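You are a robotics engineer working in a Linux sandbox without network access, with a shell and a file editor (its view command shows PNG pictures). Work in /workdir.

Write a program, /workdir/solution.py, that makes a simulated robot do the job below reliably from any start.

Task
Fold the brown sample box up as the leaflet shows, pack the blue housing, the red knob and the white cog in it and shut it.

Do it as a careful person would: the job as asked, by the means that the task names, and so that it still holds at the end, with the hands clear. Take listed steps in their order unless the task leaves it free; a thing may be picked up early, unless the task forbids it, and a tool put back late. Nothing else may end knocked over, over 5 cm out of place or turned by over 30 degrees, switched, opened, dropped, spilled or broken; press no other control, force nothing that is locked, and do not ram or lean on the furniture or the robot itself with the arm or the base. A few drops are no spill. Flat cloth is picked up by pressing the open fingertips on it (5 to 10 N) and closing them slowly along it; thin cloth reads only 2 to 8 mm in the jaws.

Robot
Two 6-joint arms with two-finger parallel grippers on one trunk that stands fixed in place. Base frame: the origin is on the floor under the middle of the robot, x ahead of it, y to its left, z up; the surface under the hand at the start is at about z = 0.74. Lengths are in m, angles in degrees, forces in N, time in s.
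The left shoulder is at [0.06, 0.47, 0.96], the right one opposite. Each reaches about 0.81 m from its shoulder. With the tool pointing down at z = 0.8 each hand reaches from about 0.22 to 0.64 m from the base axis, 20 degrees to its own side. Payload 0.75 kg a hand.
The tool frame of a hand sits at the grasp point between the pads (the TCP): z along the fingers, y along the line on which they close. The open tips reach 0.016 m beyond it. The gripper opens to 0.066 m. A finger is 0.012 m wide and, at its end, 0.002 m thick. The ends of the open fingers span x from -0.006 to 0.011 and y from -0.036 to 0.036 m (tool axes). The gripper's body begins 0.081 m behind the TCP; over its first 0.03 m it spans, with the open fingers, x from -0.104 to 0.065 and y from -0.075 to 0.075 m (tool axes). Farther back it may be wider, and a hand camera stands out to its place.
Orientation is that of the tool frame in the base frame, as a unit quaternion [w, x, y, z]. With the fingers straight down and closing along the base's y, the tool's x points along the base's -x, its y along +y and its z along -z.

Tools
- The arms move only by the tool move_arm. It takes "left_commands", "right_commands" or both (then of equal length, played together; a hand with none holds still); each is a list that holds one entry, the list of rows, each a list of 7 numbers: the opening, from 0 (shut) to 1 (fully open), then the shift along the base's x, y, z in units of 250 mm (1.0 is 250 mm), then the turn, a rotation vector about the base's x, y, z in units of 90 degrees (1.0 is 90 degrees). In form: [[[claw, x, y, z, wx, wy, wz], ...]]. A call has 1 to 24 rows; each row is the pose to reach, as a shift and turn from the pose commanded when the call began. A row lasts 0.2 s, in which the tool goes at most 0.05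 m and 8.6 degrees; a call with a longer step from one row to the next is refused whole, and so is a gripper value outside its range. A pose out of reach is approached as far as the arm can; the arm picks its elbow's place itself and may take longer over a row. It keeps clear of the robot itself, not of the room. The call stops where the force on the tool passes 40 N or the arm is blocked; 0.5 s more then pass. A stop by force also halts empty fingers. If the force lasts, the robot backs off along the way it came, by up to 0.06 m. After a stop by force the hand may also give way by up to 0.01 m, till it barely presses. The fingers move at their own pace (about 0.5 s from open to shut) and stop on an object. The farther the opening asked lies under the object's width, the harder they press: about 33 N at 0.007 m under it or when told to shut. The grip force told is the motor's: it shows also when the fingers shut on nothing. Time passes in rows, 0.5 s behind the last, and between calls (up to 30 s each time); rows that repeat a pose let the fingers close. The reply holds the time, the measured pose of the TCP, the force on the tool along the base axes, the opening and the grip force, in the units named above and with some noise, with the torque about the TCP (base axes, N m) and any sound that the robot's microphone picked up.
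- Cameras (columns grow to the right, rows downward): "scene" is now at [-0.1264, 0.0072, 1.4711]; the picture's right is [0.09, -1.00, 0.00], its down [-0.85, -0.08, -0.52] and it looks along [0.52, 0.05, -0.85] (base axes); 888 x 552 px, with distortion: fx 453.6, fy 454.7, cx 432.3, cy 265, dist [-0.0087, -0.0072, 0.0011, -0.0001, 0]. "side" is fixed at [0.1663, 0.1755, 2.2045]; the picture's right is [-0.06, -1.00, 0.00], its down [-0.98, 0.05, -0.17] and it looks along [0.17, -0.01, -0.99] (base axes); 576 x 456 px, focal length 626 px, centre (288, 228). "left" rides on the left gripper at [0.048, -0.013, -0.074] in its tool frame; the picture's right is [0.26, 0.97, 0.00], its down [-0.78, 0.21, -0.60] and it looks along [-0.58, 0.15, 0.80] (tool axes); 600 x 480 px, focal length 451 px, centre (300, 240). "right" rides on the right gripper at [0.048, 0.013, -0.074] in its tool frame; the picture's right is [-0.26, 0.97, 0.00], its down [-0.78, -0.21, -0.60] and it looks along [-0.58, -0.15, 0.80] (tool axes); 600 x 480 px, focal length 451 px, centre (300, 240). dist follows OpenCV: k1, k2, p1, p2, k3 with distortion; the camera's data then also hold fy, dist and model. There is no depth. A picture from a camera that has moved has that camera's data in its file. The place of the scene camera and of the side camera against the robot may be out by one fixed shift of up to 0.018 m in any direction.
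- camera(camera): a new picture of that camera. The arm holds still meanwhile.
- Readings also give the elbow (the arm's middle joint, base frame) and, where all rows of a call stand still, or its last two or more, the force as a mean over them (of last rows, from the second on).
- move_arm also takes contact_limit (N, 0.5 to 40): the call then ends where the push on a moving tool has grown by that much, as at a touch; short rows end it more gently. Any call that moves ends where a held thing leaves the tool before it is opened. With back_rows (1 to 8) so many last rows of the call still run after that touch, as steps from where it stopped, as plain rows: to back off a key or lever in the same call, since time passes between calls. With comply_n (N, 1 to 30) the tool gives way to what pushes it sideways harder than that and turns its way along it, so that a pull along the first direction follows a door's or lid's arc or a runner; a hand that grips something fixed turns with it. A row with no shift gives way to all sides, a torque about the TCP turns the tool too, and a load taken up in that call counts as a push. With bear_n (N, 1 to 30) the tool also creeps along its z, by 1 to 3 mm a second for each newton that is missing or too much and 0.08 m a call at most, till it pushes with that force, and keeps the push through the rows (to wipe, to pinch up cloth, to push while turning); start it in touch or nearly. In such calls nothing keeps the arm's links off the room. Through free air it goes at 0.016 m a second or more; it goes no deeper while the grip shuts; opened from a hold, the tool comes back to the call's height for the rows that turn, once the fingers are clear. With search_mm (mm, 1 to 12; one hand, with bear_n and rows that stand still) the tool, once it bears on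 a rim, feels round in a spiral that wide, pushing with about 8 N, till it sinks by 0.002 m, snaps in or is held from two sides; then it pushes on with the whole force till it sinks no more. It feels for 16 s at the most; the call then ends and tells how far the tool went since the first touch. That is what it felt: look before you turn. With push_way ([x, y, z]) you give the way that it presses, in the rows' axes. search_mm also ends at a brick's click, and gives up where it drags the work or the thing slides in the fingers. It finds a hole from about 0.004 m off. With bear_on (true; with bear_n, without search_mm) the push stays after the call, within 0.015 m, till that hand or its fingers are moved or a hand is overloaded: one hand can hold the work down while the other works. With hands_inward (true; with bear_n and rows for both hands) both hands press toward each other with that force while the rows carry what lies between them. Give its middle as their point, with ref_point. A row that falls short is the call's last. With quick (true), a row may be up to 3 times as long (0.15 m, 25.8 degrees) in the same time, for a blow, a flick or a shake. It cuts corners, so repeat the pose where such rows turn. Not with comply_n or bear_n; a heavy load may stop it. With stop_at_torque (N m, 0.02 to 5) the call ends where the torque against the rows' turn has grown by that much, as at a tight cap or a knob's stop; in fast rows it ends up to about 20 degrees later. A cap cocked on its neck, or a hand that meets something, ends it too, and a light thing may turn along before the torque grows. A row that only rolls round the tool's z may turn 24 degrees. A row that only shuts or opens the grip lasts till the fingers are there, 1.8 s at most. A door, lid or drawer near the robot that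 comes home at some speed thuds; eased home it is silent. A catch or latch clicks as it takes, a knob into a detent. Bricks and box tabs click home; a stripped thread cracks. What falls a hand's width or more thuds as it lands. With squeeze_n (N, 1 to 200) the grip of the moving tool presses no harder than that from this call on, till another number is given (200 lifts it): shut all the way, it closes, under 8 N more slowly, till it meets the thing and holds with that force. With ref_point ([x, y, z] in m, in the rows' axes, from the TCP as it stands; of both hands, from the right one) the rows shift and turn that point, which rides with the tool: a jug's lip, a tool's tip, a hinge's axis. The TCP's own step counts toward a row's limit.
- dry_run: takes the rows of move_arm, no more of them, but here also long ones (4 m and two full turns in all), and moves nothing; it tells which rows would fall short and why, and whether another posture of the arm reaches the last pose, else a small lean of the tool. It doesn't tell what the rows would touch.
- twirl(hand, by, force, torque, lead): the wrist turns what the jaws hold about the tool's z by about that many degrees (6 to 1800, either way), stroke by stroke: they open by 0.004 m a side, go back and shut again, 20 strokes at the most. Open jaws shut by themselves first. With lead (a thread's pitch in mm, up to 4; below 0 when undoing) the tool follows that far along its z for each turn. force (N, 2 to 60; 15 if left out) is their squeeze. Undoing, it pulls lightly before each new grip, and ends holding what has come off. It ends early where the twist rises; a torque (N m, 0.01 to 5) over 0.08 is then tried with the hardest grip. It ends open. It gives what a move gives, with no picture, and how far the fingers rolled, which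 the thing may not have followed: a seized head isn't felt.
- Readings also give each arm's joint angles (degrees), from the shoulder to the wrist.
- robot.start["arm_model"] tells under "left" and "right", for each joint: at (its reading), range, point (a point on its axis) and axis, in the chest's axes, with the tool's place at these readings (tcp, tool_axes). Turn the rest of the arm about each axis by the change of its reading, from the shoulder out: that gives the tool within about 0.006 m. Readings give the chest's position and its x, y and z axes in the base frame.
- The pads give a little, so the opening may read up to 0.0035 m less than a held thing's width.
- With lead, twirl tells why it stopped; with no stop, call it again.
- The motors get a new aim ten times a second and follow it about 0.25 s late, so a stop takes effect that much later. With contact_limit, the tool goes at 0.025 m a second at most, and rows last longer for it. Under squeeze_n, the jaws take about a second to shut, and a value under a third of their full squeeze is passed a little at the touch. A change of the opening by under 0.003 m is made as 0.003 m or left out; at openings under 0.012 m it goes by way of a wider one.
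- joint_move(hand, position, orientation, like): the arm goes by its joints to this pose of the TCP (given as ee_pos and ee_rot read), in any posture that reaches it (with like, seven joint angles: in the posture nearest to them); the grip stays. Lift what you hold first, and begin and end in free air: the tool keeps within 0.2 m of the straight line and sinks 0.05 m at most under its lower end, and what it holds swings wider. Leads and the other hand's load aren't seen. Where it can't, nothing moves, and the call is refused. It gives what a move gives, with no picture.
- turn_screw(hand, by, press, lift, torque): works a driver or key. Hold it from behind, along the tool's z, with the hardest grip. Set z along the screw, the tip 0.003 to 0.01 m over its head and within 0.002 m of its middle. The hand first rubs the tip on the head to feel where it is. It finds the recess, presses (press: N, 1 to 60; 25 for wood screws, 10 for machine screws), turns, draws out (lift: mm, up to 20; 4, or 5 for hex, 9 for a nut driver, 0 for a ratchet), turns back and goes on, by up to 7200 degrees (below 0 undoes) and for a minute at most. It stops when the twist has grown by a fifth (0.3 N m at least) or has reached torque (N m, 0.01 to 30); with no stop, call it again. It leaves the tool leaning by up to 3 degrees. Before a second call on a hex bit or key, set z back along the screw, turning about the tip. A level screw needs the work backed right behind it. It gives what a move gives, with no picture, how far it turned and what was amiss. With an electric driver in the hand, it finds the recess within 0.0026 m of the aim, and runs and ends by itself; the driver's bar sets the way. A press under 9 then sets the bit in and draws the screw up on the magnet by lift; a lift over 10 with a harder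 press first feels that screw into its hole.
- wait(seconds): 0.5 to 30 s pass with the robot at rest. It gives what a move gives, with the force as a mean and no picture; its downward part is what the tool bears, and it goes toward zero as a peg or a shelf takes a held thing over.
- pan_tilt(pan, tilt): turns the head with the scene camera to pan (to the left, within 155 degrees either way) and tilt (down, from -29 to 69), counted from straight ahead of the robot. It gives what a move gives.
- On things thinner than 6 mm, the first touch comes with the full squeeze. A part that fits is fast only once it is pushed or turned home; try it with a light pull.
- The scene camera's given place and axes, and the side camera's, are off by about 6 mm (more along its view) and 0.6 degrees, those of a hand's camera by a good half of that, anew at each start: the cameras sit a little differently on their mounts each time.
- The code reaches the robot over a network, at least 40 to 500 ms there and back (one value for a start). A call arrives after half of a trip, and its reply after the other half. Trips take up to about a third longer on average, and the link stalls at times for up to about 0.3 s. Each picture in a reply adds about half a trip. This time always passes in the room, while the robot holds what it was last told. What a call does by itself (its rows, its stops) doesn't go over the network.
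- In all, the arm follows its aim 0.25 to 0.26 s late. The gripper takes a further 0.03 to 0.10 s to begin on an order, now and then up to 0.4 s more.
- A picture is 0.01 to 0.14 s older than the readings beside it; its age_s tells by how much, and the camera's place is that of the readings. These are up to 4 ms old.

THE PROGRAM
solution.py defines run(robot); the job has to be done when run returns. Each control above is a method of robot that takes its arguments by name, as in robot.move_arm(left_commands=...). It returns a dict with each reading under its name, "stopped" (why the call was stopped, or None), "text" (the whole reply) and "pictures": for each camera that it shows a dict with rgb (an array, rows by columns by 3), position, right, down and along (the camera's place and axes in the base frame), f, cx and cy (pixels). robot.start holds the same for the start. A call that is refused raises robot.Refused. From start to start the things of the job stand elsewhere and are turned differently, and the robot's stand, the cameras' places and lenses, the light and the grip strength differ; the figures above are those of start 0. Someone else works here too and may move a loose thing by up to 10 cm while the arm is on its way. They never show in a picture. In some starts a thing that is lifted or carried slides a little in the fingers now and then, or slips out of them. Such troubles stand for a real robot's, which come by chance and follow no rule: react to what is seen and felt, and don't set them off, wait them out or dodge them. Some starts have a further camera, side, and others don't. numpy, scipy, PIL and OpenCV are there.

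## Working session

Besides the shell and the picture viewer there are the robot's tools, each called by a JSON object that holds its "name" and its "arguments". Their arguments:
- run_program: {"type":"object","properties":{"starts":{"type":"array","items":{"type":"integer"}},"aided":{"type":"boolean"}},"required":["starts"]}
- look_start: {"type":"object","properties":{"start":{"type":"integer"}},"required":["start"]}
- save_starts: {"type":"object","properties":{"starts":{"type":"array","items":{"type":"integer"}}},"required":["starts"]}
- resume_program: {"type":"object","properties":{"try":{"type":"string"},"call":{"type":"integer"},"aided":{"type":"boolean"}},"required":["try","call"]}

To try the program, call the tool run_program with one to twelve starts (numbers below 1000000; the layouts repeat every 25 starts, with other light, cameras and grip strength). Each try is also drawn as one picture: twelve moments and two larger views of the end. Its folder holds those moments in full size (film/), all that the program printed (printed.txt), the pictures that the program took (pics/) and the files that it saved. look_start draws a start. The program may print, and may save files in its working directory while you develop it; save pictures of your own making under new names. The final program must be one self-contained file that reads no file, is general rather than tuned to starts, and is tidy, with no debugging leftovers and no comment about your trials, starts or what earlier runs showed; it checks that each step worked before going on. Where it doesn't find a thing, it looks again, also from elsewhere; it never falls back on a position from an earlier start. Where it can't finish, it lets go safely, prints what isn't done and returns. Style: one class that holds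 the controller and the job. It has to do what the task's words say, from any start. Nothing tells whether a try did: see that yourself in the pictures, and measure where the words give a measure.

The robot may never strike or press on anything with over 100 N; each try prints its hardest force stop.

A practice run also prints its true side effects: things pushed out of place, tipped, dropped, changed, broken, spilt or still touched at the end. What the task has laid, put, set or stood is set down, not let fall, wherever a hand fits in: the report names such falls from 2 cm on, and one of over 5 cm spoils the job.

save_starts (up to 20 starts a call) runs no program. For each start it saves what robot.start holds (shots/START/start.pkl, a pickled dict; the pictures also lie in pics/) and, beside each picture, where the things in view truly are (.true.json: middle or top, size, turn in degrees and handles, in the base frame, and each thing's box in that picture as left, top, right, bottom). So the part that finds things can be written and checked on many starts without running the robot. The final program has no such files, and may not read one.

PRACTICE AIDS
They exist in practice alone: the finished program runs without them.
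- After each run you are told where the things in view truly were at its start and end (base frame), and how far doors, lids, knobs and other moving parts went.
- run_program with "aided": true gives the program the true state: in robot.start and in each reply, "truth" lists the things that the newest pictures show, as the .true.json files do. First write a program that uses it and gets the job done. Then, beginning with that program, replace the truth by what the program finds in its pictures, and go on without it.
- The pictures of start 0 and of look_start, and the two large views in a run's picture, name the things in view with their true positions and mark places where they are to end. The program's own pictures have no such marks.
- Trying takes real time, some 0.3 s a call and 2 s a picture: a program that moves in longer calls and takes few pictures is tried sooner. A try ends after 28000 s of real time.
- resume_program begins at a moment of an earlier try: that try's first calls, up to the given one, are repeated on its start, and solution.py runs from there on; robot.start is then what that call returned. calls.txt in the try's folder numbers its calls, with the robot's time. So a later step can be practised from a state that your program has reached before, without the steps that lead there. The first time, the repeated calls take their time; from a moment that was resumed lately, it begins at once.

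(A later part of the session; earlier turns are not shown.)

```bash
cd /workdir && cat src/b_image.py src/c_motion.py
```

```text
def cut_edges(step=0.004):
    """Points along the blank's cut edges: their panels, flat coordinates and outward normals."""
    rows = []
    for i, outline in enumerate(OUTLINES):
        for a, b in zip(outline, np.roll(outline, -1, 0)):
            count = max(1, int(np.linalg.norm(b - a) / step))
            normal = unit([b[1] - a[1], a[0] - b[0]])
            points = a + np.outer((np.arange(count) + 0.5) / count, b - a)
            beyond = np.broadcast_to(points + normal * 3e-4, (len(NAMES), count, 2))
            rows += [(i, *p, 0, *normal, 0) for p in points[(flat_depth(beyond) > 0).all(0)]]
    rows = np.array(rows)
    return rows[:, 0].astype(int), rows[:, 1:4], rows[:, 4:]


EDGE_PANELS, EDGE_POINTS, EDGE_NORMALS = cut_edges()


def on_edges(frames, points=EDGE_POINTS):
    return np.einsum('nij,nj->ni', frames[0][EDGE_PANELS], points) + frames[1][EDGE_PANELS]


def first_hit(frames, eye, points):
    """The share of the way from the eye to each point at which card is met, and the panel that is met."""
    turns, shifts = frames
    start = np.einsum('pj,pjk->pk', eye - shifts, turns)[:, None]
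    way = (points - eye) @ turns
    slope = np.where(np.abs(way[..., 2]) < 1e-9, 1e-9, way[..., 2])
    share = (np.sign(start[..., 2]) * CARD / 2 - start[..., 2]) / slope
    share[(share <= 0) | (flat_depth(start[..., :2] + share[..., None] * way[..., :2]) > 0)] = np.inf
    return share.min(0), np.where(np.isfinite(share.min(0)), share.argmin(0), -1)


# ---------------------------------------------------------------- pictures

def camera_axes(picture):
    u, _, vt = np.linalg.svd(np.column_stack([picture['right'], picture['down'], picture['along']]))
    return u @ vt


def project(picture, eye, axes, points):
    d = (points - eye) @ axes
    z = np.maximum(d[:, 2], 1e-3)
    x, y = d[:, 0] / z, d[:, 1] / z
    if picture.get('dist') is not None:
        k1, k2, p1, p2, k3 = picture['dist']
        r2 = np.minimum(x * x + y * y, 3)
        k = 1 + r2 * (k1 + r2 * (k2 + r2 * k3))
        x, y = x * k + 2 * p1 * x * y + p2 * (r2 + 2 * x * x), y * k + p1 * (r2 + 2 * y * y) + 2 * p2 * x * y
    return np.c_[picture['cx'] + picture['f'] * x, picture['cy'] + picture.get('fy', picture['f']) * y]


def rays(picture, axes, pixels):
    lens = np.array([[picture['f'], 0, picture['cx']], [0, picture.get('fy', picture['f']), picture['cy']], [0, 0, 1]])
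    dist = np.zeros(5) if picture.get('dist') is None else np.array(picture['dist'], float)
    flat = cv2.undistortPoints(np.array(pixels, float).reshape(-1, 1, 2), lens, dist)
    return np.c_[flat[:, 0], np.ones(len(flat))] @ axes.T


def on_level(eye, ways, height):
    """Where lines from the eye meet a level."""
    return eye + ways * ((height - eye[2]) / np.minimum(ways[:, 2], -1e-6))[:, None]


def balanced(rgb):
    """A picture without its colour cast, as judged from its darkest parts."""
    pixels = cv2.blur(rgb, (5, 5))[::3, ::3].reshape(-1, 3).astype(float)
    grey = pixels[pixels.sum(1) <= np.percentile(pixels.sum(1), 15)].mean(0) + 1
    return rgb * (grey.mean() / grey)


def tints(rgb):
    """Pictures of what tells the things apart: colours, and the dashed lines that the card's cut edges make."""
    r, g, b = cv2.split(cv2.GaussianBlur(rgb.astype(np.float32), (0, 0), 0.8))
    brown, around = r - b - np.maximum(r + b - 2 * g, 0), cv2.GaussianBlur(r, (0, 0), 1.0)
    busy = cv2.GaussianBlur(np.abs(cv2.GaussianBlur(rgb[..., 0].astype(np.float32), (0, 0), 0.5) - around), (0, 0), 0.8)
    low, high = np.minimum(np.minimum(r, g), b), np.maximum(np.maximum(r, g), b)
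    grey = high - low < 0.28 * high
    return SimpleNamespace(
        brown=brown, card=np.clip((brown / (r + g + b + 40) - 0.06) / 0.025, -1, 1),
        line=np.minimum(busy / (around + 10), 0.15), light=low * grey,
        mat=(g > 1.5 * r + 8) & (g > 0.85 * b), housing=(b > 1.8 * r + 12) & (b > 1.3 * g),
        knob=(r > 1.9 * np.maximum(g, b)) & (g < 1.45 * b + 6) & (r > 35))


def find_edges(image, pixels, normals, reach, mask=None, ridge=False):
    """The steepest fall (or highest ridge) of an image along each normal within reach of each pixel, and its height."""
    steps = np.arange(-reach - 1.5, reach + 1.6, 0.5)
    line = pixels[:, None] + normals[:, None] * steps[None, :, None]
    at = [line[..., 1], line[..., 0]]
    values = map_coordinates(image, at, order=1, cval=np.nan)
    if mask is not None:
        values[map_coordinates(mask, at, order=0) > 0] = np.nan
    fall = np.nan_to_num(values[:, 2:-2] if ridge else values[:, :-4] - values[:, 4:])
    peak, rows = fall.argmax(1), np.arange(len(fall))
    k = np.clip(peak, 1, fall.shape[1] - 2)
    a, b, c = fall[rows, k - 1], fall[rows, k], fall[rows, k + 1]
    shift = steps[k + 2] + 0.25 * np.clip((a - c) / np.minimum(a - 2 * b + c, -1e-6), -1, 1)
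    return pixels + normals * shift[:, None], b * (peak == k)


def across_line(tangents):
    return np.c_[tangents[:, 1], -tangents[:, 0]] / (np.linalg.norm(tangents, axis=1)[:, None] + 1e-12)


def match_edges(picture, tint, mask, eye, axes, x, reach):
    """Points of the cut edges, where each is found in the picture, the normals there, and which of them count."""
    frames = panel_frames(x)
    rim, beyond = on_edges(frames), on_edges(frames, EDGE_POINTS + EDGE_NORMALS * 0.005)
    inner = first_hit(frames, eye, beyond)[1] >= 0
    face = np.sign(((eye - frames[1]) * frames[0][:, :, 2]).sum(1))[EDGE_PANELS]
    points = EDGE_POINTS + np.outer(face * ~inner, UP * CARD / 2)
    facing = ((beyond - rim) * (eye - rim)).sum(1) > 0.3 * 0.005 * np.linalg.norm(eye - rim, axis=1)
    pixels, ahead, outside = [project(picture, eye, axes, on_edges(frames, points + step))
                              for step in (0, np.cross(UP, EDGE_NORMALS) * 1e-4, EDGE_NORMALS * 0.005)]
    normals = across_line(ahead - pixels)
    outward = ((outside - pixels) * normals).sum(1)
    normals *= np.sign(outward)[:, None]
    found, height = find_edges(tint.brown, pixels, normals, reach, mask)
    seen = (height > 12) & ~inner & (np.abs(outward) > 0.5)
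    if picture['camera'] not in HANDS:
        line, depth = find_edges(tint.line, pixels, normals, reach, mask, ridge=True)
        found[inner] = line[inner]
        seen |= inner & facing & (depth > 0.035)
    return points, found, normals, seen & ((rim - eye) @ axes[:, 2] > 0.03) & (first_hit(frames, eye, rim)[0] > 0.97)


def mismatch(picture, tint, mask, eye, axes, x):
    """The share of the box's surroundings in a picture that is card where the state has none, or the other way round."""
    step = 12 if picture['camera'] in HANDS else 4
    rows, columns = np.nonzero(mask[::step, ::step] == 0)
    rows, columns = rows * step, columns * step
    points = on_level(eye, rays(picture, axes, np.c_[columns, rows]), TABLE - CARD)
    near = (np.linalg.norm(points[:, :2] - x[:2], axis=1) < 0.35) & (points[:, 0] > 0.22)
    expected = first_hit(panel_frames(x), eye, points[near])[1] >= 0
    card = tint.card[rows, columns][near]
    return (expected & (card < -0.9)).sum() / (expected.sum() + 200) + (~expected & (card > 0.9)).sum() / (near.sum() + 200)


def robust_fit(residuals, x, prior, information, scale, free):
    for _ in range(3):
        r = residuals(x)
        slopes = np.zeros((len(r), len(x)))
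        for k in free:
            slopes[:, k] = (residuals(x + 1e-5 * np.eye(len(x))[k]) - r) / 1e-5
        weight = 1 / (scale ** 2 + r ** 2) / (1 + (r / scale / 2) ** 2)
        total = slopes.T @ (slopes * weight[:, None]) + information
        x = x - np.linalg.solve(total, slopes.T @ (weight * r) + information @ (x - prior))
    return x, total, r


def finger_edges(width):
    """Points on the fingers' outlines as a hand camera sees them, and the outlines' directions (tool axes)."""
    points, directions, half = [], [], width / 2 / MM + 0.37
    for s in (1, -1):
        a, b, c = np.array([[6.3, s * half, 16], [-4.2, s * half, 16], [6.3, s * (half + 0.84), 16]])
        for p, q, count in ((b, a, 8), (b + [-3.25, 0, -25], b, 12), (c, c + [5.25, s * 10.25, -25], 12)):
            points += [p + t * (q - p) for t in np.linspace(0.15, 0.85, count)]
            directions += [s * unit(q - p)] * count
    return np.array(points) * MM, np.array(directions)


def finger_mask(picture, mount, width):
    mask = np.zeros(picture['rgb'].shape[:2], np.uint8)
    slices = ((16, -4.2, 6.3, 1), (-35, -11, 18, 23), (-50, -13, 28, 35))
    for s in (1, -1):
        hull = np.array([(x, s * (width / 2 / MM + y), z) for z, x0, x1, y1 in slices for x in (x0, x1) for y in (0, y1)])
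        cv2.fillConvexPoly(mask, cv2.convexHull(project(picture, *mount, hull * MM).astype(np.int32)), 1)
    return cv2.dilate(mask, np.ones((9, 9)))


def fit_mount(picture, mount, width):
    """Where a hand camera truly sits, from the dark fingers before the card; None if they are not made out."""
    image = -cv2.GaussianBlur(picture['rgb'][..., 0].astype(np.float32), (0, 0), 1.0)
    points, directions = finger_edges(width)
    information = np.diag(1 / np.array([0.003, 0.003, 0.006, 0.006, 0.006, 0.006]) ** 2)

    def moved(m):
        return mount[0] + mount[1] @ m[:3], mount[1] @ rot(m[3:])

    m = np.zeros(6)
    for reach in (50, 40, 30, 20, 14, 10, 7, 5, 4, 3):
        pixels = project(picture, *moved(m), points)
        normals = across_line(project(picture, *moved(m), points + directions * 1e-4) - pixels)
        found, height = find_edges(image, pixels, normals, reach)
        seen = height > 10
        m, _, r = robust_fit(lambda m: ((project(picture, *moved(m), points) - found) * normals).sum(1)[seen],
                             m, np.zeros(6), information, max(1, reach / 4), range(6))
    return moved(m) if seen.mean() > 0.7 and np.median(np.abs(r)) < 0.8 else None


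# ---------------------------------------------------------------- the table seen from above

CELL = 0.002
MAP_X, MAP_Y = np.arange(0.1, 0.9, CELL), np.arange(-0.76, 0.76, CELL)


def top_view(picture, eye, axes):
    """The tints of a picture laid out on the table: rows along x, columns along y."""
    points = np.stack(np.broadcast_arrays(MAP_X[:, None], MAP_Y, TABLE), -1)
    pixels = project(picture, eye, axes, points.reshape(-1, 3)).astype(np.float32).reshape(*points.shape[:2], 2)
    view = SimpleNamespace(**{key: cv2.remap(image.astype(np.float32), pixels, None, cv2.INTER_LINEAR)
                              for key, image in vars(tints(picture['rgb'])).items()})
    view.eye, view.rim = eye, eye[0] + (DECK[0] - eye[0]) * (eye[2] - TABLE) / (eye[2] - DECK[1]) + 0.008
    view.card[MAP_X < view.rim] = 0
    view.line = (view.line - 0.022) * cv2.erode((view.card > -0.5).astype(np.uint8), np.ones((7, 7)))
    view.dark = np.median(view.light[100:250, 150:-150][view.light[100:250, 150:-150] > 0])
    return view


def cells(eye, points):
    """Where points appear in the top view (column, row)."""
    return (on_level(eye, points - eye, TABLE)[:, 1::-1] - [MAP_Y[0], MAP_X[0]]) / CELL


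def silhouette(view, frames):
    mask = np.zeros(view.card.shape, np.uint8)
    for outline, R, t in zip(OUTLINES, *frames):
        cv2.fillConvexPoly(mask, (cells(view.eye, outline @ R[:, :2].T + t) * 8).astype(np.int32), 1, shift=3)
    return mask


def agreement(view, x):
    """How well a state explains the brown area and the dashed lines of a top view."""
    frames = panel_frames(x)
    rim = on_edges(frames)
    facing = ((on_edges(frames, EDGE_POINTS + EDGE_NORMALS) - rim) * (view.eye - rim)).sum(1) > 0.3
    rim = rim[facing & (rim[:, 2] > TABLE + 0.008)]
    rim = rim[first_hit(frames, view.eye, rim)[0] > 0.99]
    lines = map_coordinates(view.line, cells(view.eye, rim).T[::-1], order=1)
    return view.card[silhouette(view, frames) > 0].sum() + 100 * lines.sum()


def best_pose(view, x, turns):
    """The state with the box turned and shifted to where its silhouette covers the most card."""
    card, found = cv2.copyMakeBorder(view.card[::2, ::2], 50, 0, 0, 0, cv2.BORDER_CONSTANT), []
    for turn in turns:
        y = x.copy()
        y[2] = wrap(x[2] + turn * RAD)
        mask = silhouette(view, panel_frames(y))[::2, ::2]
        column, row, width, height = cv2.boundingRect(mask)
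        template = mask[row:row + height, column:column + width].astype(np.float32)
        _, score, _, at = cv2.minMaxLoc(cv2.matchTemplate(card, template, cv2.TM_CCORR))
        y[:2] += np.array([at[1] - 50 - row, at[0] - column]) * 2 * CELL
        found.append((score, y))
    return max(found, key=lambda entry: entry[0])[1]


def best_bend(view, x, spans):
    """The state with some creases at the angles that the view bears out best, from their (lowest, likely, highest)."""
    step = 3 * len(spans)
    ranges = [np.r_[np.arange(likely, low - 1, -step), np.arange(likely + step, high + 1, step)]
              for low, likely, high in spans.values()]

    def score(angles):
        surprise = sum(min(abs(angle - span[1]), 30) for angle, span in zip(angles, spans.values()))
        return agreement(view, bent(x, dict(zip(spans, angles)))) - surprise

    return bent(x, dict(zip(spans, max(product(*ranges), key=score))))


def find_leaflet(view):
    """The middle of the leaflet's foot, the way it faces and its half width; None if it is not seen."""
    paper = cv2.morphologyEx((view.light > 1.7 * view.dark).astype(np.uint8), cv2.MORPH_CLOSE, np.ones((5, 5)))
    paper[(MAP_X < 0.35) | (MAP_X > 0.78)] = 0
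    paper[:, np.abs(MAP_Y) > 0.55] = 0
    contours = cv2.findContours(paper, cv2.RETR_EXTERNAL, cv2.CHAIN_APPROX_SIMPLE)[0]
    hulls = [cv2.convexHull(contour)[:, 0, ::-1] * CELL + [MAP_X[0], MAP_Y[0]] for contour in contours
             if cv2.contourArea(contour) * CELL ** 2 > 0.008]
    if not hulls:
        return None
    hull = min(hulls, key=lambda hull: hull[:, 0].min())
    hull = cv2.approxPolyDP(hull.astype(np.float32), 0.006, True)[:, 0].astype(float)
    a, b = max(zip(hull, np.roll(hull, -1, 0)), key=lambda side: min(abs(side[0][1] - side[1][1]), 0.2) - sum(side)[0] / 9)
    along = np.r_[(b - a) * np.sign(b[1] - a[1]), 0]
    return np.r_[(a + b) / 2, TABLE], np.cross(UP, unit(along)), np.linalg.norm(along) / 2 + 0.015


def find_table(view):
    """Where there is surely free table: from its bright front edge or the deck's rim on, and between the mats."""
    rows = (MAP_X > view.rim - 0.01) & (MAP_X < 0.32)
    bright = np.percentile(view.light[rows, 180:-180], 60, axis=1) > 1.2 * view.dark
    mats = MAP_Y[view.mat[(MAP_X > 0.28) & (MAP_X < 0.7)].mean(0) > 0.3]
    return SimpleNamespace(front=MAP_X[rows][bright].max() + 0.002 if bright.any() else view.rim - 0.015,
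                           right=mats[mats < -0.3].max(initial=-0.6), left=mats[mats > 0.3].min(initial=0.6))


def find_item(name, picture, eye, axes, near=None):
    """An item's middle and heading from its colour and size in a picture; None if it is not seen."""
    tint, kind = tints(picture['rgb']), ITEMS[name]
    dark = np.percentile(tint.light[tint.light > 0], 40)
    mask = (tint.light > 1.65 * dark if name == 'cog' else getattr(tint, name)).astype(np.uint8)
    best, least = None, 0.45
    for contour in cv2.findContours(mask, cv2.RETR_EXTERNAL, cv2.CHAIN_APPROX_SIMPLE)[0]:
        hull, area = cv2.convexHull(contour), cv2.contourArea(contour)
        if area < 60 or area < 0.7 * cv2.contourArea(hull):
            continue
        column, row, width, height = cv2.boundingRect(hull)
        seen = on_level(eye, rays(picture, axes, hull), TABLE + 0.01)
        centre = (seen.min(0) + seen.max(0)) / 2
        if (tint.mat[max(row - 8, 0):row + height + 8, max(column - 8, 0):column + width + 8].mean() > 0.3
                or not (0.1 < centre[0] < 0.78 and abs(centre[1]) < 0.68) or np.ptp(seen, axis=0).max() > 0.14):
            continue
        blob = seen[:, :2].astype(np.float32)
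        for yaw in np.arange(0, 180, 4 if name == 'housing' else 180) * RAD:
            model = on_level(eye, kind.shape @ rot_z(yaw).T + centre - eye, TABLE + 0.01)
            shift = (seen.min(0) + seen.max(0) - model.min(0) - model.max(0)) / 2
            model = cv2.convexHull((model + shift)[:, :2].astype(np.float32) * 1000)
            common = cv2.intersectConvexConvex(model, blob * 1000)[0]
            misfit = 1 - common / (cv2.contourArea(model) + cv2.contourArea(blob * 1000) - common)
            if near is not None:
                misfit += max(np.linalg.norm(centre - near) - 0.05, 0)
            if misfit < least:
                best, least = SimpleNamespace(centre=centre + shift, yaw=yaw, radius=kind.radius, misfit=misfit), misfit
    return best


# ---------------------------------------------------------------- the job

class BoxPacker:
    """Drives both arms, keeps an estimate of the box and of the arms' errors, and does the job."""

    def __init__(self, robot):
        self.robot = robot
        self.arms = {hand: SimpleNamespace(sign=sign, shoulder=np.array([0.06, -0.47 * sign, 0.96]), bias=np.zeros(6),
                                           way=np.zeros(6), push=NONE, at=NONE, parked=False, lost=True)
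                     for hand, sign in zip(HANDS, (-1, 1))}
        self.x = np.zeros(35)
        self.x[0] = 0.4
        self.spread = np.diag(np.r_[[1e-4] * 17, [0.01, 0.015, 0.015, 0.03, 0.03, 0.05] * 2,
                                    0.012, 0.012, 0.014, 0.01, 0.01, 0.01] ** 2)
        self.items, self.expected, self.held, self.stowed = {}, {}, None, set()
        self.prised, self.swept = dict.fromkeys(FLAPS, 0), dict.fromkeys(FLAPS, 0)
        self.leaflet = np.array([0.55, 0, TABLE]), np.array([-1.0, 0, 0]), 0.6
        self.table = SimpleNamespace(front=0.26, right=-0.6, left=0.6)
        self.prepared, self.clicked, self.nudges, self.troubles = False, False, 0, 0
        self.read(robot.start)
        for hand, arm in self.arms.items():
            picture = robot.start['pictures'].get(hand) or self.picture(hand)
            p, R = arm.read
            arm.mount = ((np.array(picture['position']) - p) @ R, R.T @ camera_axes(picture))
            arm.opening = min(arm.width, OPEN)
            self.adopt(hand)

    # ------------------------------------------------------------ moving

    def read(self, reply):
        for hand, arm in self.arms.items():
            w, *xyz = reply[hand + '_ee_rot']
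            arm.read = np.array(reply[hand + '_ee_pos']), Rotation.from_quat([*xyz, w]).as_matrix()
            arm.q = inverse(arm, *arm.read)
            arm.width = reply[hand + '_gripper_width']
            arm.force = np.array(reply[hand + '_force'])
        self.clicked |= bool(re.search(r'heard:.*click', reply.get('text', '')))
        return reply

    def picture(self, camera):
        picture = dict(self.robot.camera(camera=camera)['pictures'][camera], camera=camera)
        return picture if camera in HANDS else dict(picture, rgb=balanced(picture['rgb']))

    def pose(self, hand):
        """Where the tool truly is, as far as is known."""
        arm = self.arms[hand]
        return forward(arm, arm.q + self.x[JOINTS[hand]])

    def adopt(self, hand):
        """Takes the measured pose as the commanded one, as the robot does after a stop."""
        arm = self.arms[hand]
        arm.sent, arm.aim, arm.push, arm.lost = arm.read, arm.q.copy(), NONE, True
        arm.p, arm.R = self.pose(hand)

    def command(self, hand, p, R, push):
        """The pose to send so that the soft arm, with its friction and sag, gets to p, R and pushes so."""
        arm = self.arms[hand]
        q = inverse(arm, p, R) - self.x[JOINTS[hand]]
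        arm.way = np.clip(arm.way + (q - arm.aim) / (0.1 * RAD), -1, 1)
        arm.aim = q
        upper, fore = UPPER * np.sin(q[1] + BEND), FORE * np.sin(q[1] + q[2])
        load = np.array([0, 2 * upper + fore, fore, 0, 0, 0]) + 0.06 * forward(arm, q, True)[3:].T @ np.cross(UP, R[:, 2])
        friction = (STICTION + DRAG * np.abs(load)) * arm.way
        return forward(arm, q + arm.bias + friction - SAG * load + yielding(arm, q, push))

    def move(self, hand, waypoints, step=0.035, turn=7, hold=0, loose=True, **options):
        """Runs a hand through waypoints (TCP, axes, opening, push); what is None or left out stays as it is."""
        arm = self.arms[hand]
        arm.parked = False
        rows = [(*arm.sent, arm.opening)]
        for waypoint in waypoints:
            p0, R0, w0, f0 = start = arm.p, arm.R, arm.opening, arm.push
            p1, R1, w1, f1 = [old if new is None else new for old, new in zip(start, (*waypoint, None, None, None))]
            swing = rotvec(R1 @ R0.T)
            count = int(max(np.linalg.norm(p1 - p0) / step, np.linalg.norm(swing) / RAD / turn) - 1e-6) + 1
            for t in np.arange(1, count + 1) / count:
                p, R = self.command(hand, p0 + (p1 - p0) * t, rot(swing * t) @ R0, f0 + (f1 - f0) * t)
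                last_p, last_R, _ = rows[-1]
                change = rotvec(R @ last_R.T)
                parts = int(max(np.linalg.norm(p - last_p) / 0.049, np.linalg.norm(change) / RAD / 8.5)) + 1
                rows += [(last_p + (p - last_p) * s, rot(change * s) @ last_R, w0 + (w1 - w0) * t)
                         for s in np.arange(1, parts + 1) / parts]
            arm.p, arm.R, arm.opening, arm.push = p1, R1, w1, f1
        rows = rows[1:] + [rows[-1]] * hold
        while rows:
            part, rows = rows[:24], rows[24:]
            commands = [[float(np.clip(w / OPEN, 0, 1)), *((p - arm.sent[0]) / 0.25).tolist(),
                         *(rotvec(R @ arm.sent[1].T) / (np.pi / 2)).tolist()] for p, R, w in part]
            reply = self.read(self.robot.move_arm(**{hand + '_commands': [commands]}, **options))
            arm.sent, stop = part[-1][:2], reply['stopped'] or ''
            if loose and 'left the tool' in stop:
                row = re.search(r'row (\d+)', stop)
                done = int(np.clip(int(row[1]), 1, len(part))) if row else len(part)
                arm.sent, rows = part[done - 1][:2], part[done:] + rows
                for each in OTHER[hand], hand:
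                    self.anchor(each)
            elif stop:
                for each in HANDS:
                    self.adopt(each)
                arm.opening = arm.width
                raise RuntimeError(f'the {hand} hand was {stop}')
            elif short := re.search(r'out of reach.*?: (.*?) \((.*)', reply['text']):
                self.note('SHORT ' + short[0][42:])
                if str(len(part)) in re.findall(r'\d+', short[1]):
                    self.adopt(hand)
                    self.anchor(hand)
                    raise RuntimeError(f'the {hand} hand fell short ({short[2]}')

    def go(self, hand, p=None, R=None, opening=None, push=None, **options):
        self.move(hand, [(p, R, opening, push)], **options)

    def rise(self, hand, height, **options):
        self.go(hand, self.arms[hand].p + UP * height, push=NONE, **options)

    def settle(self, hand):
        """Learns what is left of the arm's resting error in free air and takes it out."""
        arm = self.arms[hand]
        for _ in range(2):
            if np.linalg.norm(self.pose(hand)[0] - arm.p) < MM:
                break
            error = arm.aim - arm.q
            off = np.abs(error) > 0.08 * RAD
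            arm.bias += error * off * (np.abs(arm.way) > 0.99)
            arm.way[off] = np.sign(error[off])
            self.go(hand, hold=1)

    def anchor(self, hand):
        """Sends the commanded pose as an absolute one, since a stop makes the robot forget it."""
        arm = self.arms[hand]
        p, R = arm.sent
        x, y, z, w = Rotation.from_matrix(R).as_quat()
        q = inverse(arm, p, R) / RAD * [arm.sign, 1, 1, arm.sign, 1, arm.sign]
        self.read(self.robot.joint_move(hand=hand, position=p.tolist(), orientation=[w, x, y, z],
                                        like=[q[0], q[1], 0, *q[2:]]))
        arm.lost = False

    def feel_floor(self, hand):
        """Presses lightly down and tells how much higher than thought the hand comes to rest."""
        self.go(hand, push=-UP * 6, hold=1)
        return self.pose(hand)[0][2] - self.arms[hand].p[2]

    # ------------------------------------------------------------ choosing poses

    def balls(self, hand, keys=None):
        """The room a hand takes up now, or over some key poses."""
        arm = self.arms[hand]
        return np.vstack([hand_balls(arm, *key[:3]) for key in keys or [(arm.p, arm.R, arm.opening)]])

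    def room(self, balls, others=()):
        """The free room round each ball: to the table, the deck, the leaflet, what stands aside, items and other balls."""
        centre, radius = balls[:, :3], balls[:, 3]
        deck = np.linalg.norm(np.maximum(centre[:, ::2] - DECK, 0), axis=1) - 0.02
        foot, facing, half = self.leaflet
        leaflet = np.hypot(np.maximum((centre - foot) @ (facing + 0.35 * UP) / 1.06, 0),
                           np.maximum(np.abs((centre - foot) @ np.cross(UP, facing)) - half, 0))
        aside = np.minimum(centre[:, 1] - self.table.right, self.table.left - centre[:, 1]) + 0.04
        aside = np.hypot(np.maximum(aside, 0), np.maximum(centre[:, 2] - 0.95, 0))
        items = np.array([[*item.centre, item.radius] for item in self.items.values()])
        return np.minimum.reduce([centre[:, 2] - TABLE - 1.2 * radius, deck - radius, leaflet - radius, aside - radius,
                                  ball_gap(balls, items), ball_gap(balls, others) - 0.012])

    def clearance(self, balls, others=()):
        return min(self.room(balls, others).min(), card_gap(panel_frames(self.x), balls).min())

    def choose(self, keys, dislike, others=(), touching=0.016, limit=np.inf, **choices):
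        """The best mix of choices, by its dislike and by reach and clearance at its key poses."""
        options = [SimpleNamespace(**dict(zip(choices, mix))) for mix in product(*choices.values())]
        best, least = None, limit
        for option in sorted(options, key=dislike):
            arm, worst = self.arms[option.hand], 0
            if dislike(option) >= least:
                break
            for p, R, width, x in keys(option):
                balls = hand_balls(arm, p, R, width)[4:]
                card = card_gap(panel_frames(x), balls)
                gaps = np.array([self.room(balls, others).min(), card[6:].min(), card[:6].min() + touching])
                worst = max(worst, strain(arm, p, R) + over((0.012 + 0.004 * self.troubles - gaps) / 0.009).sum())
                if dislike(option) + worst >= least:
                    break
            else:
                best, least = option, dislike(option) + worst
                best.cost = least
        return best

    def travel(self, hand, p, R, opening):
        """Takes a free hand to a pose by its joints, over whatever is in the way."""
        arm, others = self.arms[hand], self.balls(OTHER[hand])
        routes = []
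        for leave, arrive in sorted(product((0, 0.04, 0.09, 0.15, 0.22), repeat=2), key=sum):
            q0, q1 = inverse(arm, arm.p + UP * leave, arm.R), inverse(arm, p + UP * arrive, R)
            count = int((np.abs(q1 - q0) / RAD / [4, 5, 6, 8, 8, 8]).max()) + 1
            route = [(*forward(arm, q0 + (q1 - q0) * t), arm.opening + (opening - arm.opening) * t)
                     for t in np.linspace(0, 1, count + 1)]
            gap = min(self.clearance(hand_balls(arm, *key), others) for key in route)
            routes.append((gap, route))
            if gap > 0.02:
                break
        route = max(routes, key=lambda entry: entry[0])[1]
        self.move(hand, [(*key, NONE) for key in route] + [(p, R)], step=0.045, turn=8.4, hold=1, squeeze_n=200)
        if arm.lost:
            self.anchor(hand)

    def park(self, hand):
        arm = self.arms[hand]
        if not arm.parked:
            self.travel(hand, np.array([0.31, -0.45 * arm.sign, 0.99]), aim(5 * arm.sign, 0), arm.opening)
            arm.parked = True

    def heading(self, hand, p):
        d = p - self.arms[hand].shoulder
        return np.arctan2(d[1], d[0]) / RAD
```

```bash
cd /workdir && cat src/d_see.py
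```

```text
    # ------------------------------------------------------------ seeing

    def loosen(self, part, by):
        i = np.arange(len(self.x))[part]
        self.spread[i, i] += np.square(by)

    def assume(self, angles, doubt):
        """Takes some creases to be at given angles, within a doubt (all in degrees)."""
        self.x = bent(self.x, angles)
        for k in map(slot, angles):
            self.spread[k] = self.spread[:, k] = 0
            self.spread[k, k] = (doubt * RAD) ** 2

    def angle(self, *names):
        return sum(self.x[slot(name)] for name in names) / RAD

    def viewpoint(self, picture, x=None):
        """Where the camera of a new picture truly is, and its axes."""
        x, arm = self.x if x is None else x, self.arms.get(picture['camera'])
        if arm is None:
            axes = camera_axes(picture)
            return np.array(picture['position']) + x[HEAD][:3], axes @ rot(x[HEAD][3:])
        p, R = forward(arm, arm.q + x[JOINTS[picture['camera']]])
        return p + R @ arm.mount[0], R @ arm.mount[1]

    def hidden(self, picture):
        """The part of a picture that the hands may cover."""
        camera, (eye, axes) = picture['camera'], self.viewpoint(picture)
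        mask = np.zeros(picture['rgb'].shape[:2], np.uint8)
        for hand, arm in self.arms.items():
            if hand == camera:
                mask |= finger_mask(picture, arm.mount, arm.width)
                continue
            balls = self.balls(hand)
            depths = (balls[:, :3] - eye) @ axes[:, 2]
            for pixel, radius, depth in zip(project(picture, eye, axes, balls[:, :3]), balls[:, 3], depths):
                if depth > 0.04 and np.abs(pixel).max() < 3000:
                    cv2.circle(mask, pixel.astype(int).tolist(), int(picture['f'] * (radius + 0.012) / depth), 1, -1)
        return mask

    def look(self, picture, reaches=(40, 28, 20, 12, 8, 5, 4, 3), tolerance=0.2):
        """Fits box and camera to the card's edges in a picture; tells whether the picture bears the fit out."""
        camera, tint, mask = picture['camera'], tints(picture['rgb']), self.hidden(picture)
        if camera in HANDS:
            self.loosen(JOINTS[camera], np.array([0.15, 0.2, 0.2, 0.3, 0.3, 0.3]) * RAD)
        x, information = self.x.copy(), np.linalg.inv(self.spread)
        free = [k for k in np.r_[SHAPE, JOINTS.get(camera, HEAD)] if self.spread[k, k] > 1e-7]
        for reach in reaches:
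            points, found, normals, seen = match_edges(picture, tint, mask, *self.viewpoint(picture, x), x, reach)

            def residuals(x):
                pixels = project(picture, *self.viewpoint(picture, x), on_edges(panel_frames(x), points))
                return ((pixels - found) * normals).sum(1)[seen]

            x, total, _ = robust_fit(residuals, x, self.x, information, max(2 if camera in HANDS else 1, reach / 4), free)
        self.wrong = mismatch(picture, tint, mask, *self.viewpoint(picture, x), x)  # dev
        if mismatch(picture, tint, mask, *self.viewpoint(picture, x), x) > tolerance:
            return False
        self.x, self.spread = x, np.linalg.inv(total)
        for hand, arm in self.arms.items():
            arm.p, arm.R = forward(arm, arm.aim + x[JOINTS[hand]])
        return True

    def sight_box(self, picture, turns):
        """Finds the box in a picture, and how far the creases that were worked on are bent now."""
        view, before = top_view(picture, *self.viewpoint(picture)), (self.x.copy(), self.spread.copy())
        springy = [k for k in map(slot, NAMES[1:]) if self.spread[k, k] > 1e-7]
        shapes = [self.x, bent(self.x, {name: span[1] for name, span in self.expected.items()})]
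        self.x = max(shapes + [best_pose(view, x, turns) for x in shapes], key=lambda x: agreement(view, x)).copy()
        for reaches in (8, 6, 4, 3), (3, 2, 2, 1.5):
            self.spread = before[1].copy()
            self.loosen(POSE, [0.1, 0.1, 0.2])
            self.loosen(springy, 2 * RAD)
            self.assume({name: self.angle(name) for name in self.expected}, 5)
            found = self.look(picture, reaches)
            if reaches[0] > 3:
                self.x = best_bend(view, self.x, self.expected)
        if not found:
            self.x, self.spread = before
        return found

    def sight_item(self, name, picture):
        known = self.items.get(name)
        item = find_item(name, picture, *self.viewpoint(picture), known and known.centre)
        if item:
            self.items[name] = item
        return item

    def views(self):
        """Pictures of the table: from the head with the arms out of the way, then from the hands."""
        for hand in HANDS:
            self.park(hand)
        yield self.picture('scene')
        for hand, arm in self.arms.items():
            for x, y in (0.24, 0.15), (0.36, 0.3), (0.24, 0.36):
                p = np.array([x, -y * arm.sign, 1.02])
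                self.travel(hand, p, aim(self.heading(hand, p), 0), OPEN)
                yield self.picture(hand)
            self.park(hand)
        yield self.picture('scene')

    def survey(self, turns=range(-45, 46, 3)):
        """Finds the box anew, and those items that are in view."""
        for picture in self.views():
            if self.sight_box(picture, turns) or self.sight_box(picture, range(0, 360, 3)):
                self.expected = {}
                for name in ITEMS:
                    self.sight_item(name, picture)
                self.note('survey')
                return picture
        raise RuntimeError('the box is not to be found')

    def search(self, name):
        if not any(self.sight_item(name, picture) for picture in self.views()):
            raise RuntimeError(f'the {name} is not to be found')

    def map_table(self, picture):
        view = top_view(picture, *self.viewpoint(picture))
        self.table, self.leaflet = find_table(view), find_leaflet(view) or self.leaflet

    def calibrate(self, hand):
        arm = self.arms[hand]

        def keys(o):
            p = on_panel(self.x, 'base', 0, o.v, 90)
            return [(p, aim(self.heading(hand, p), o.lean), OPEN, self.x)]

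        o = self.choose(keys, lambda o: abs(o.v - 50) / 300 + o.lean / 30, hand=[hand], v=(-60, 0, 60, 120, 200),
                        lean=(0, 10, 20, 30))
        self.travel(hand, *keys(o)[0][:3])
        picture = self.picture(hand)
        arm.mount = fit_mount(picture, arm.mount, arm.width) or arm.mount
        return self.look(picture, (70, 55, 40, 28, 20, 12, 8, 5, 4, 3))
```

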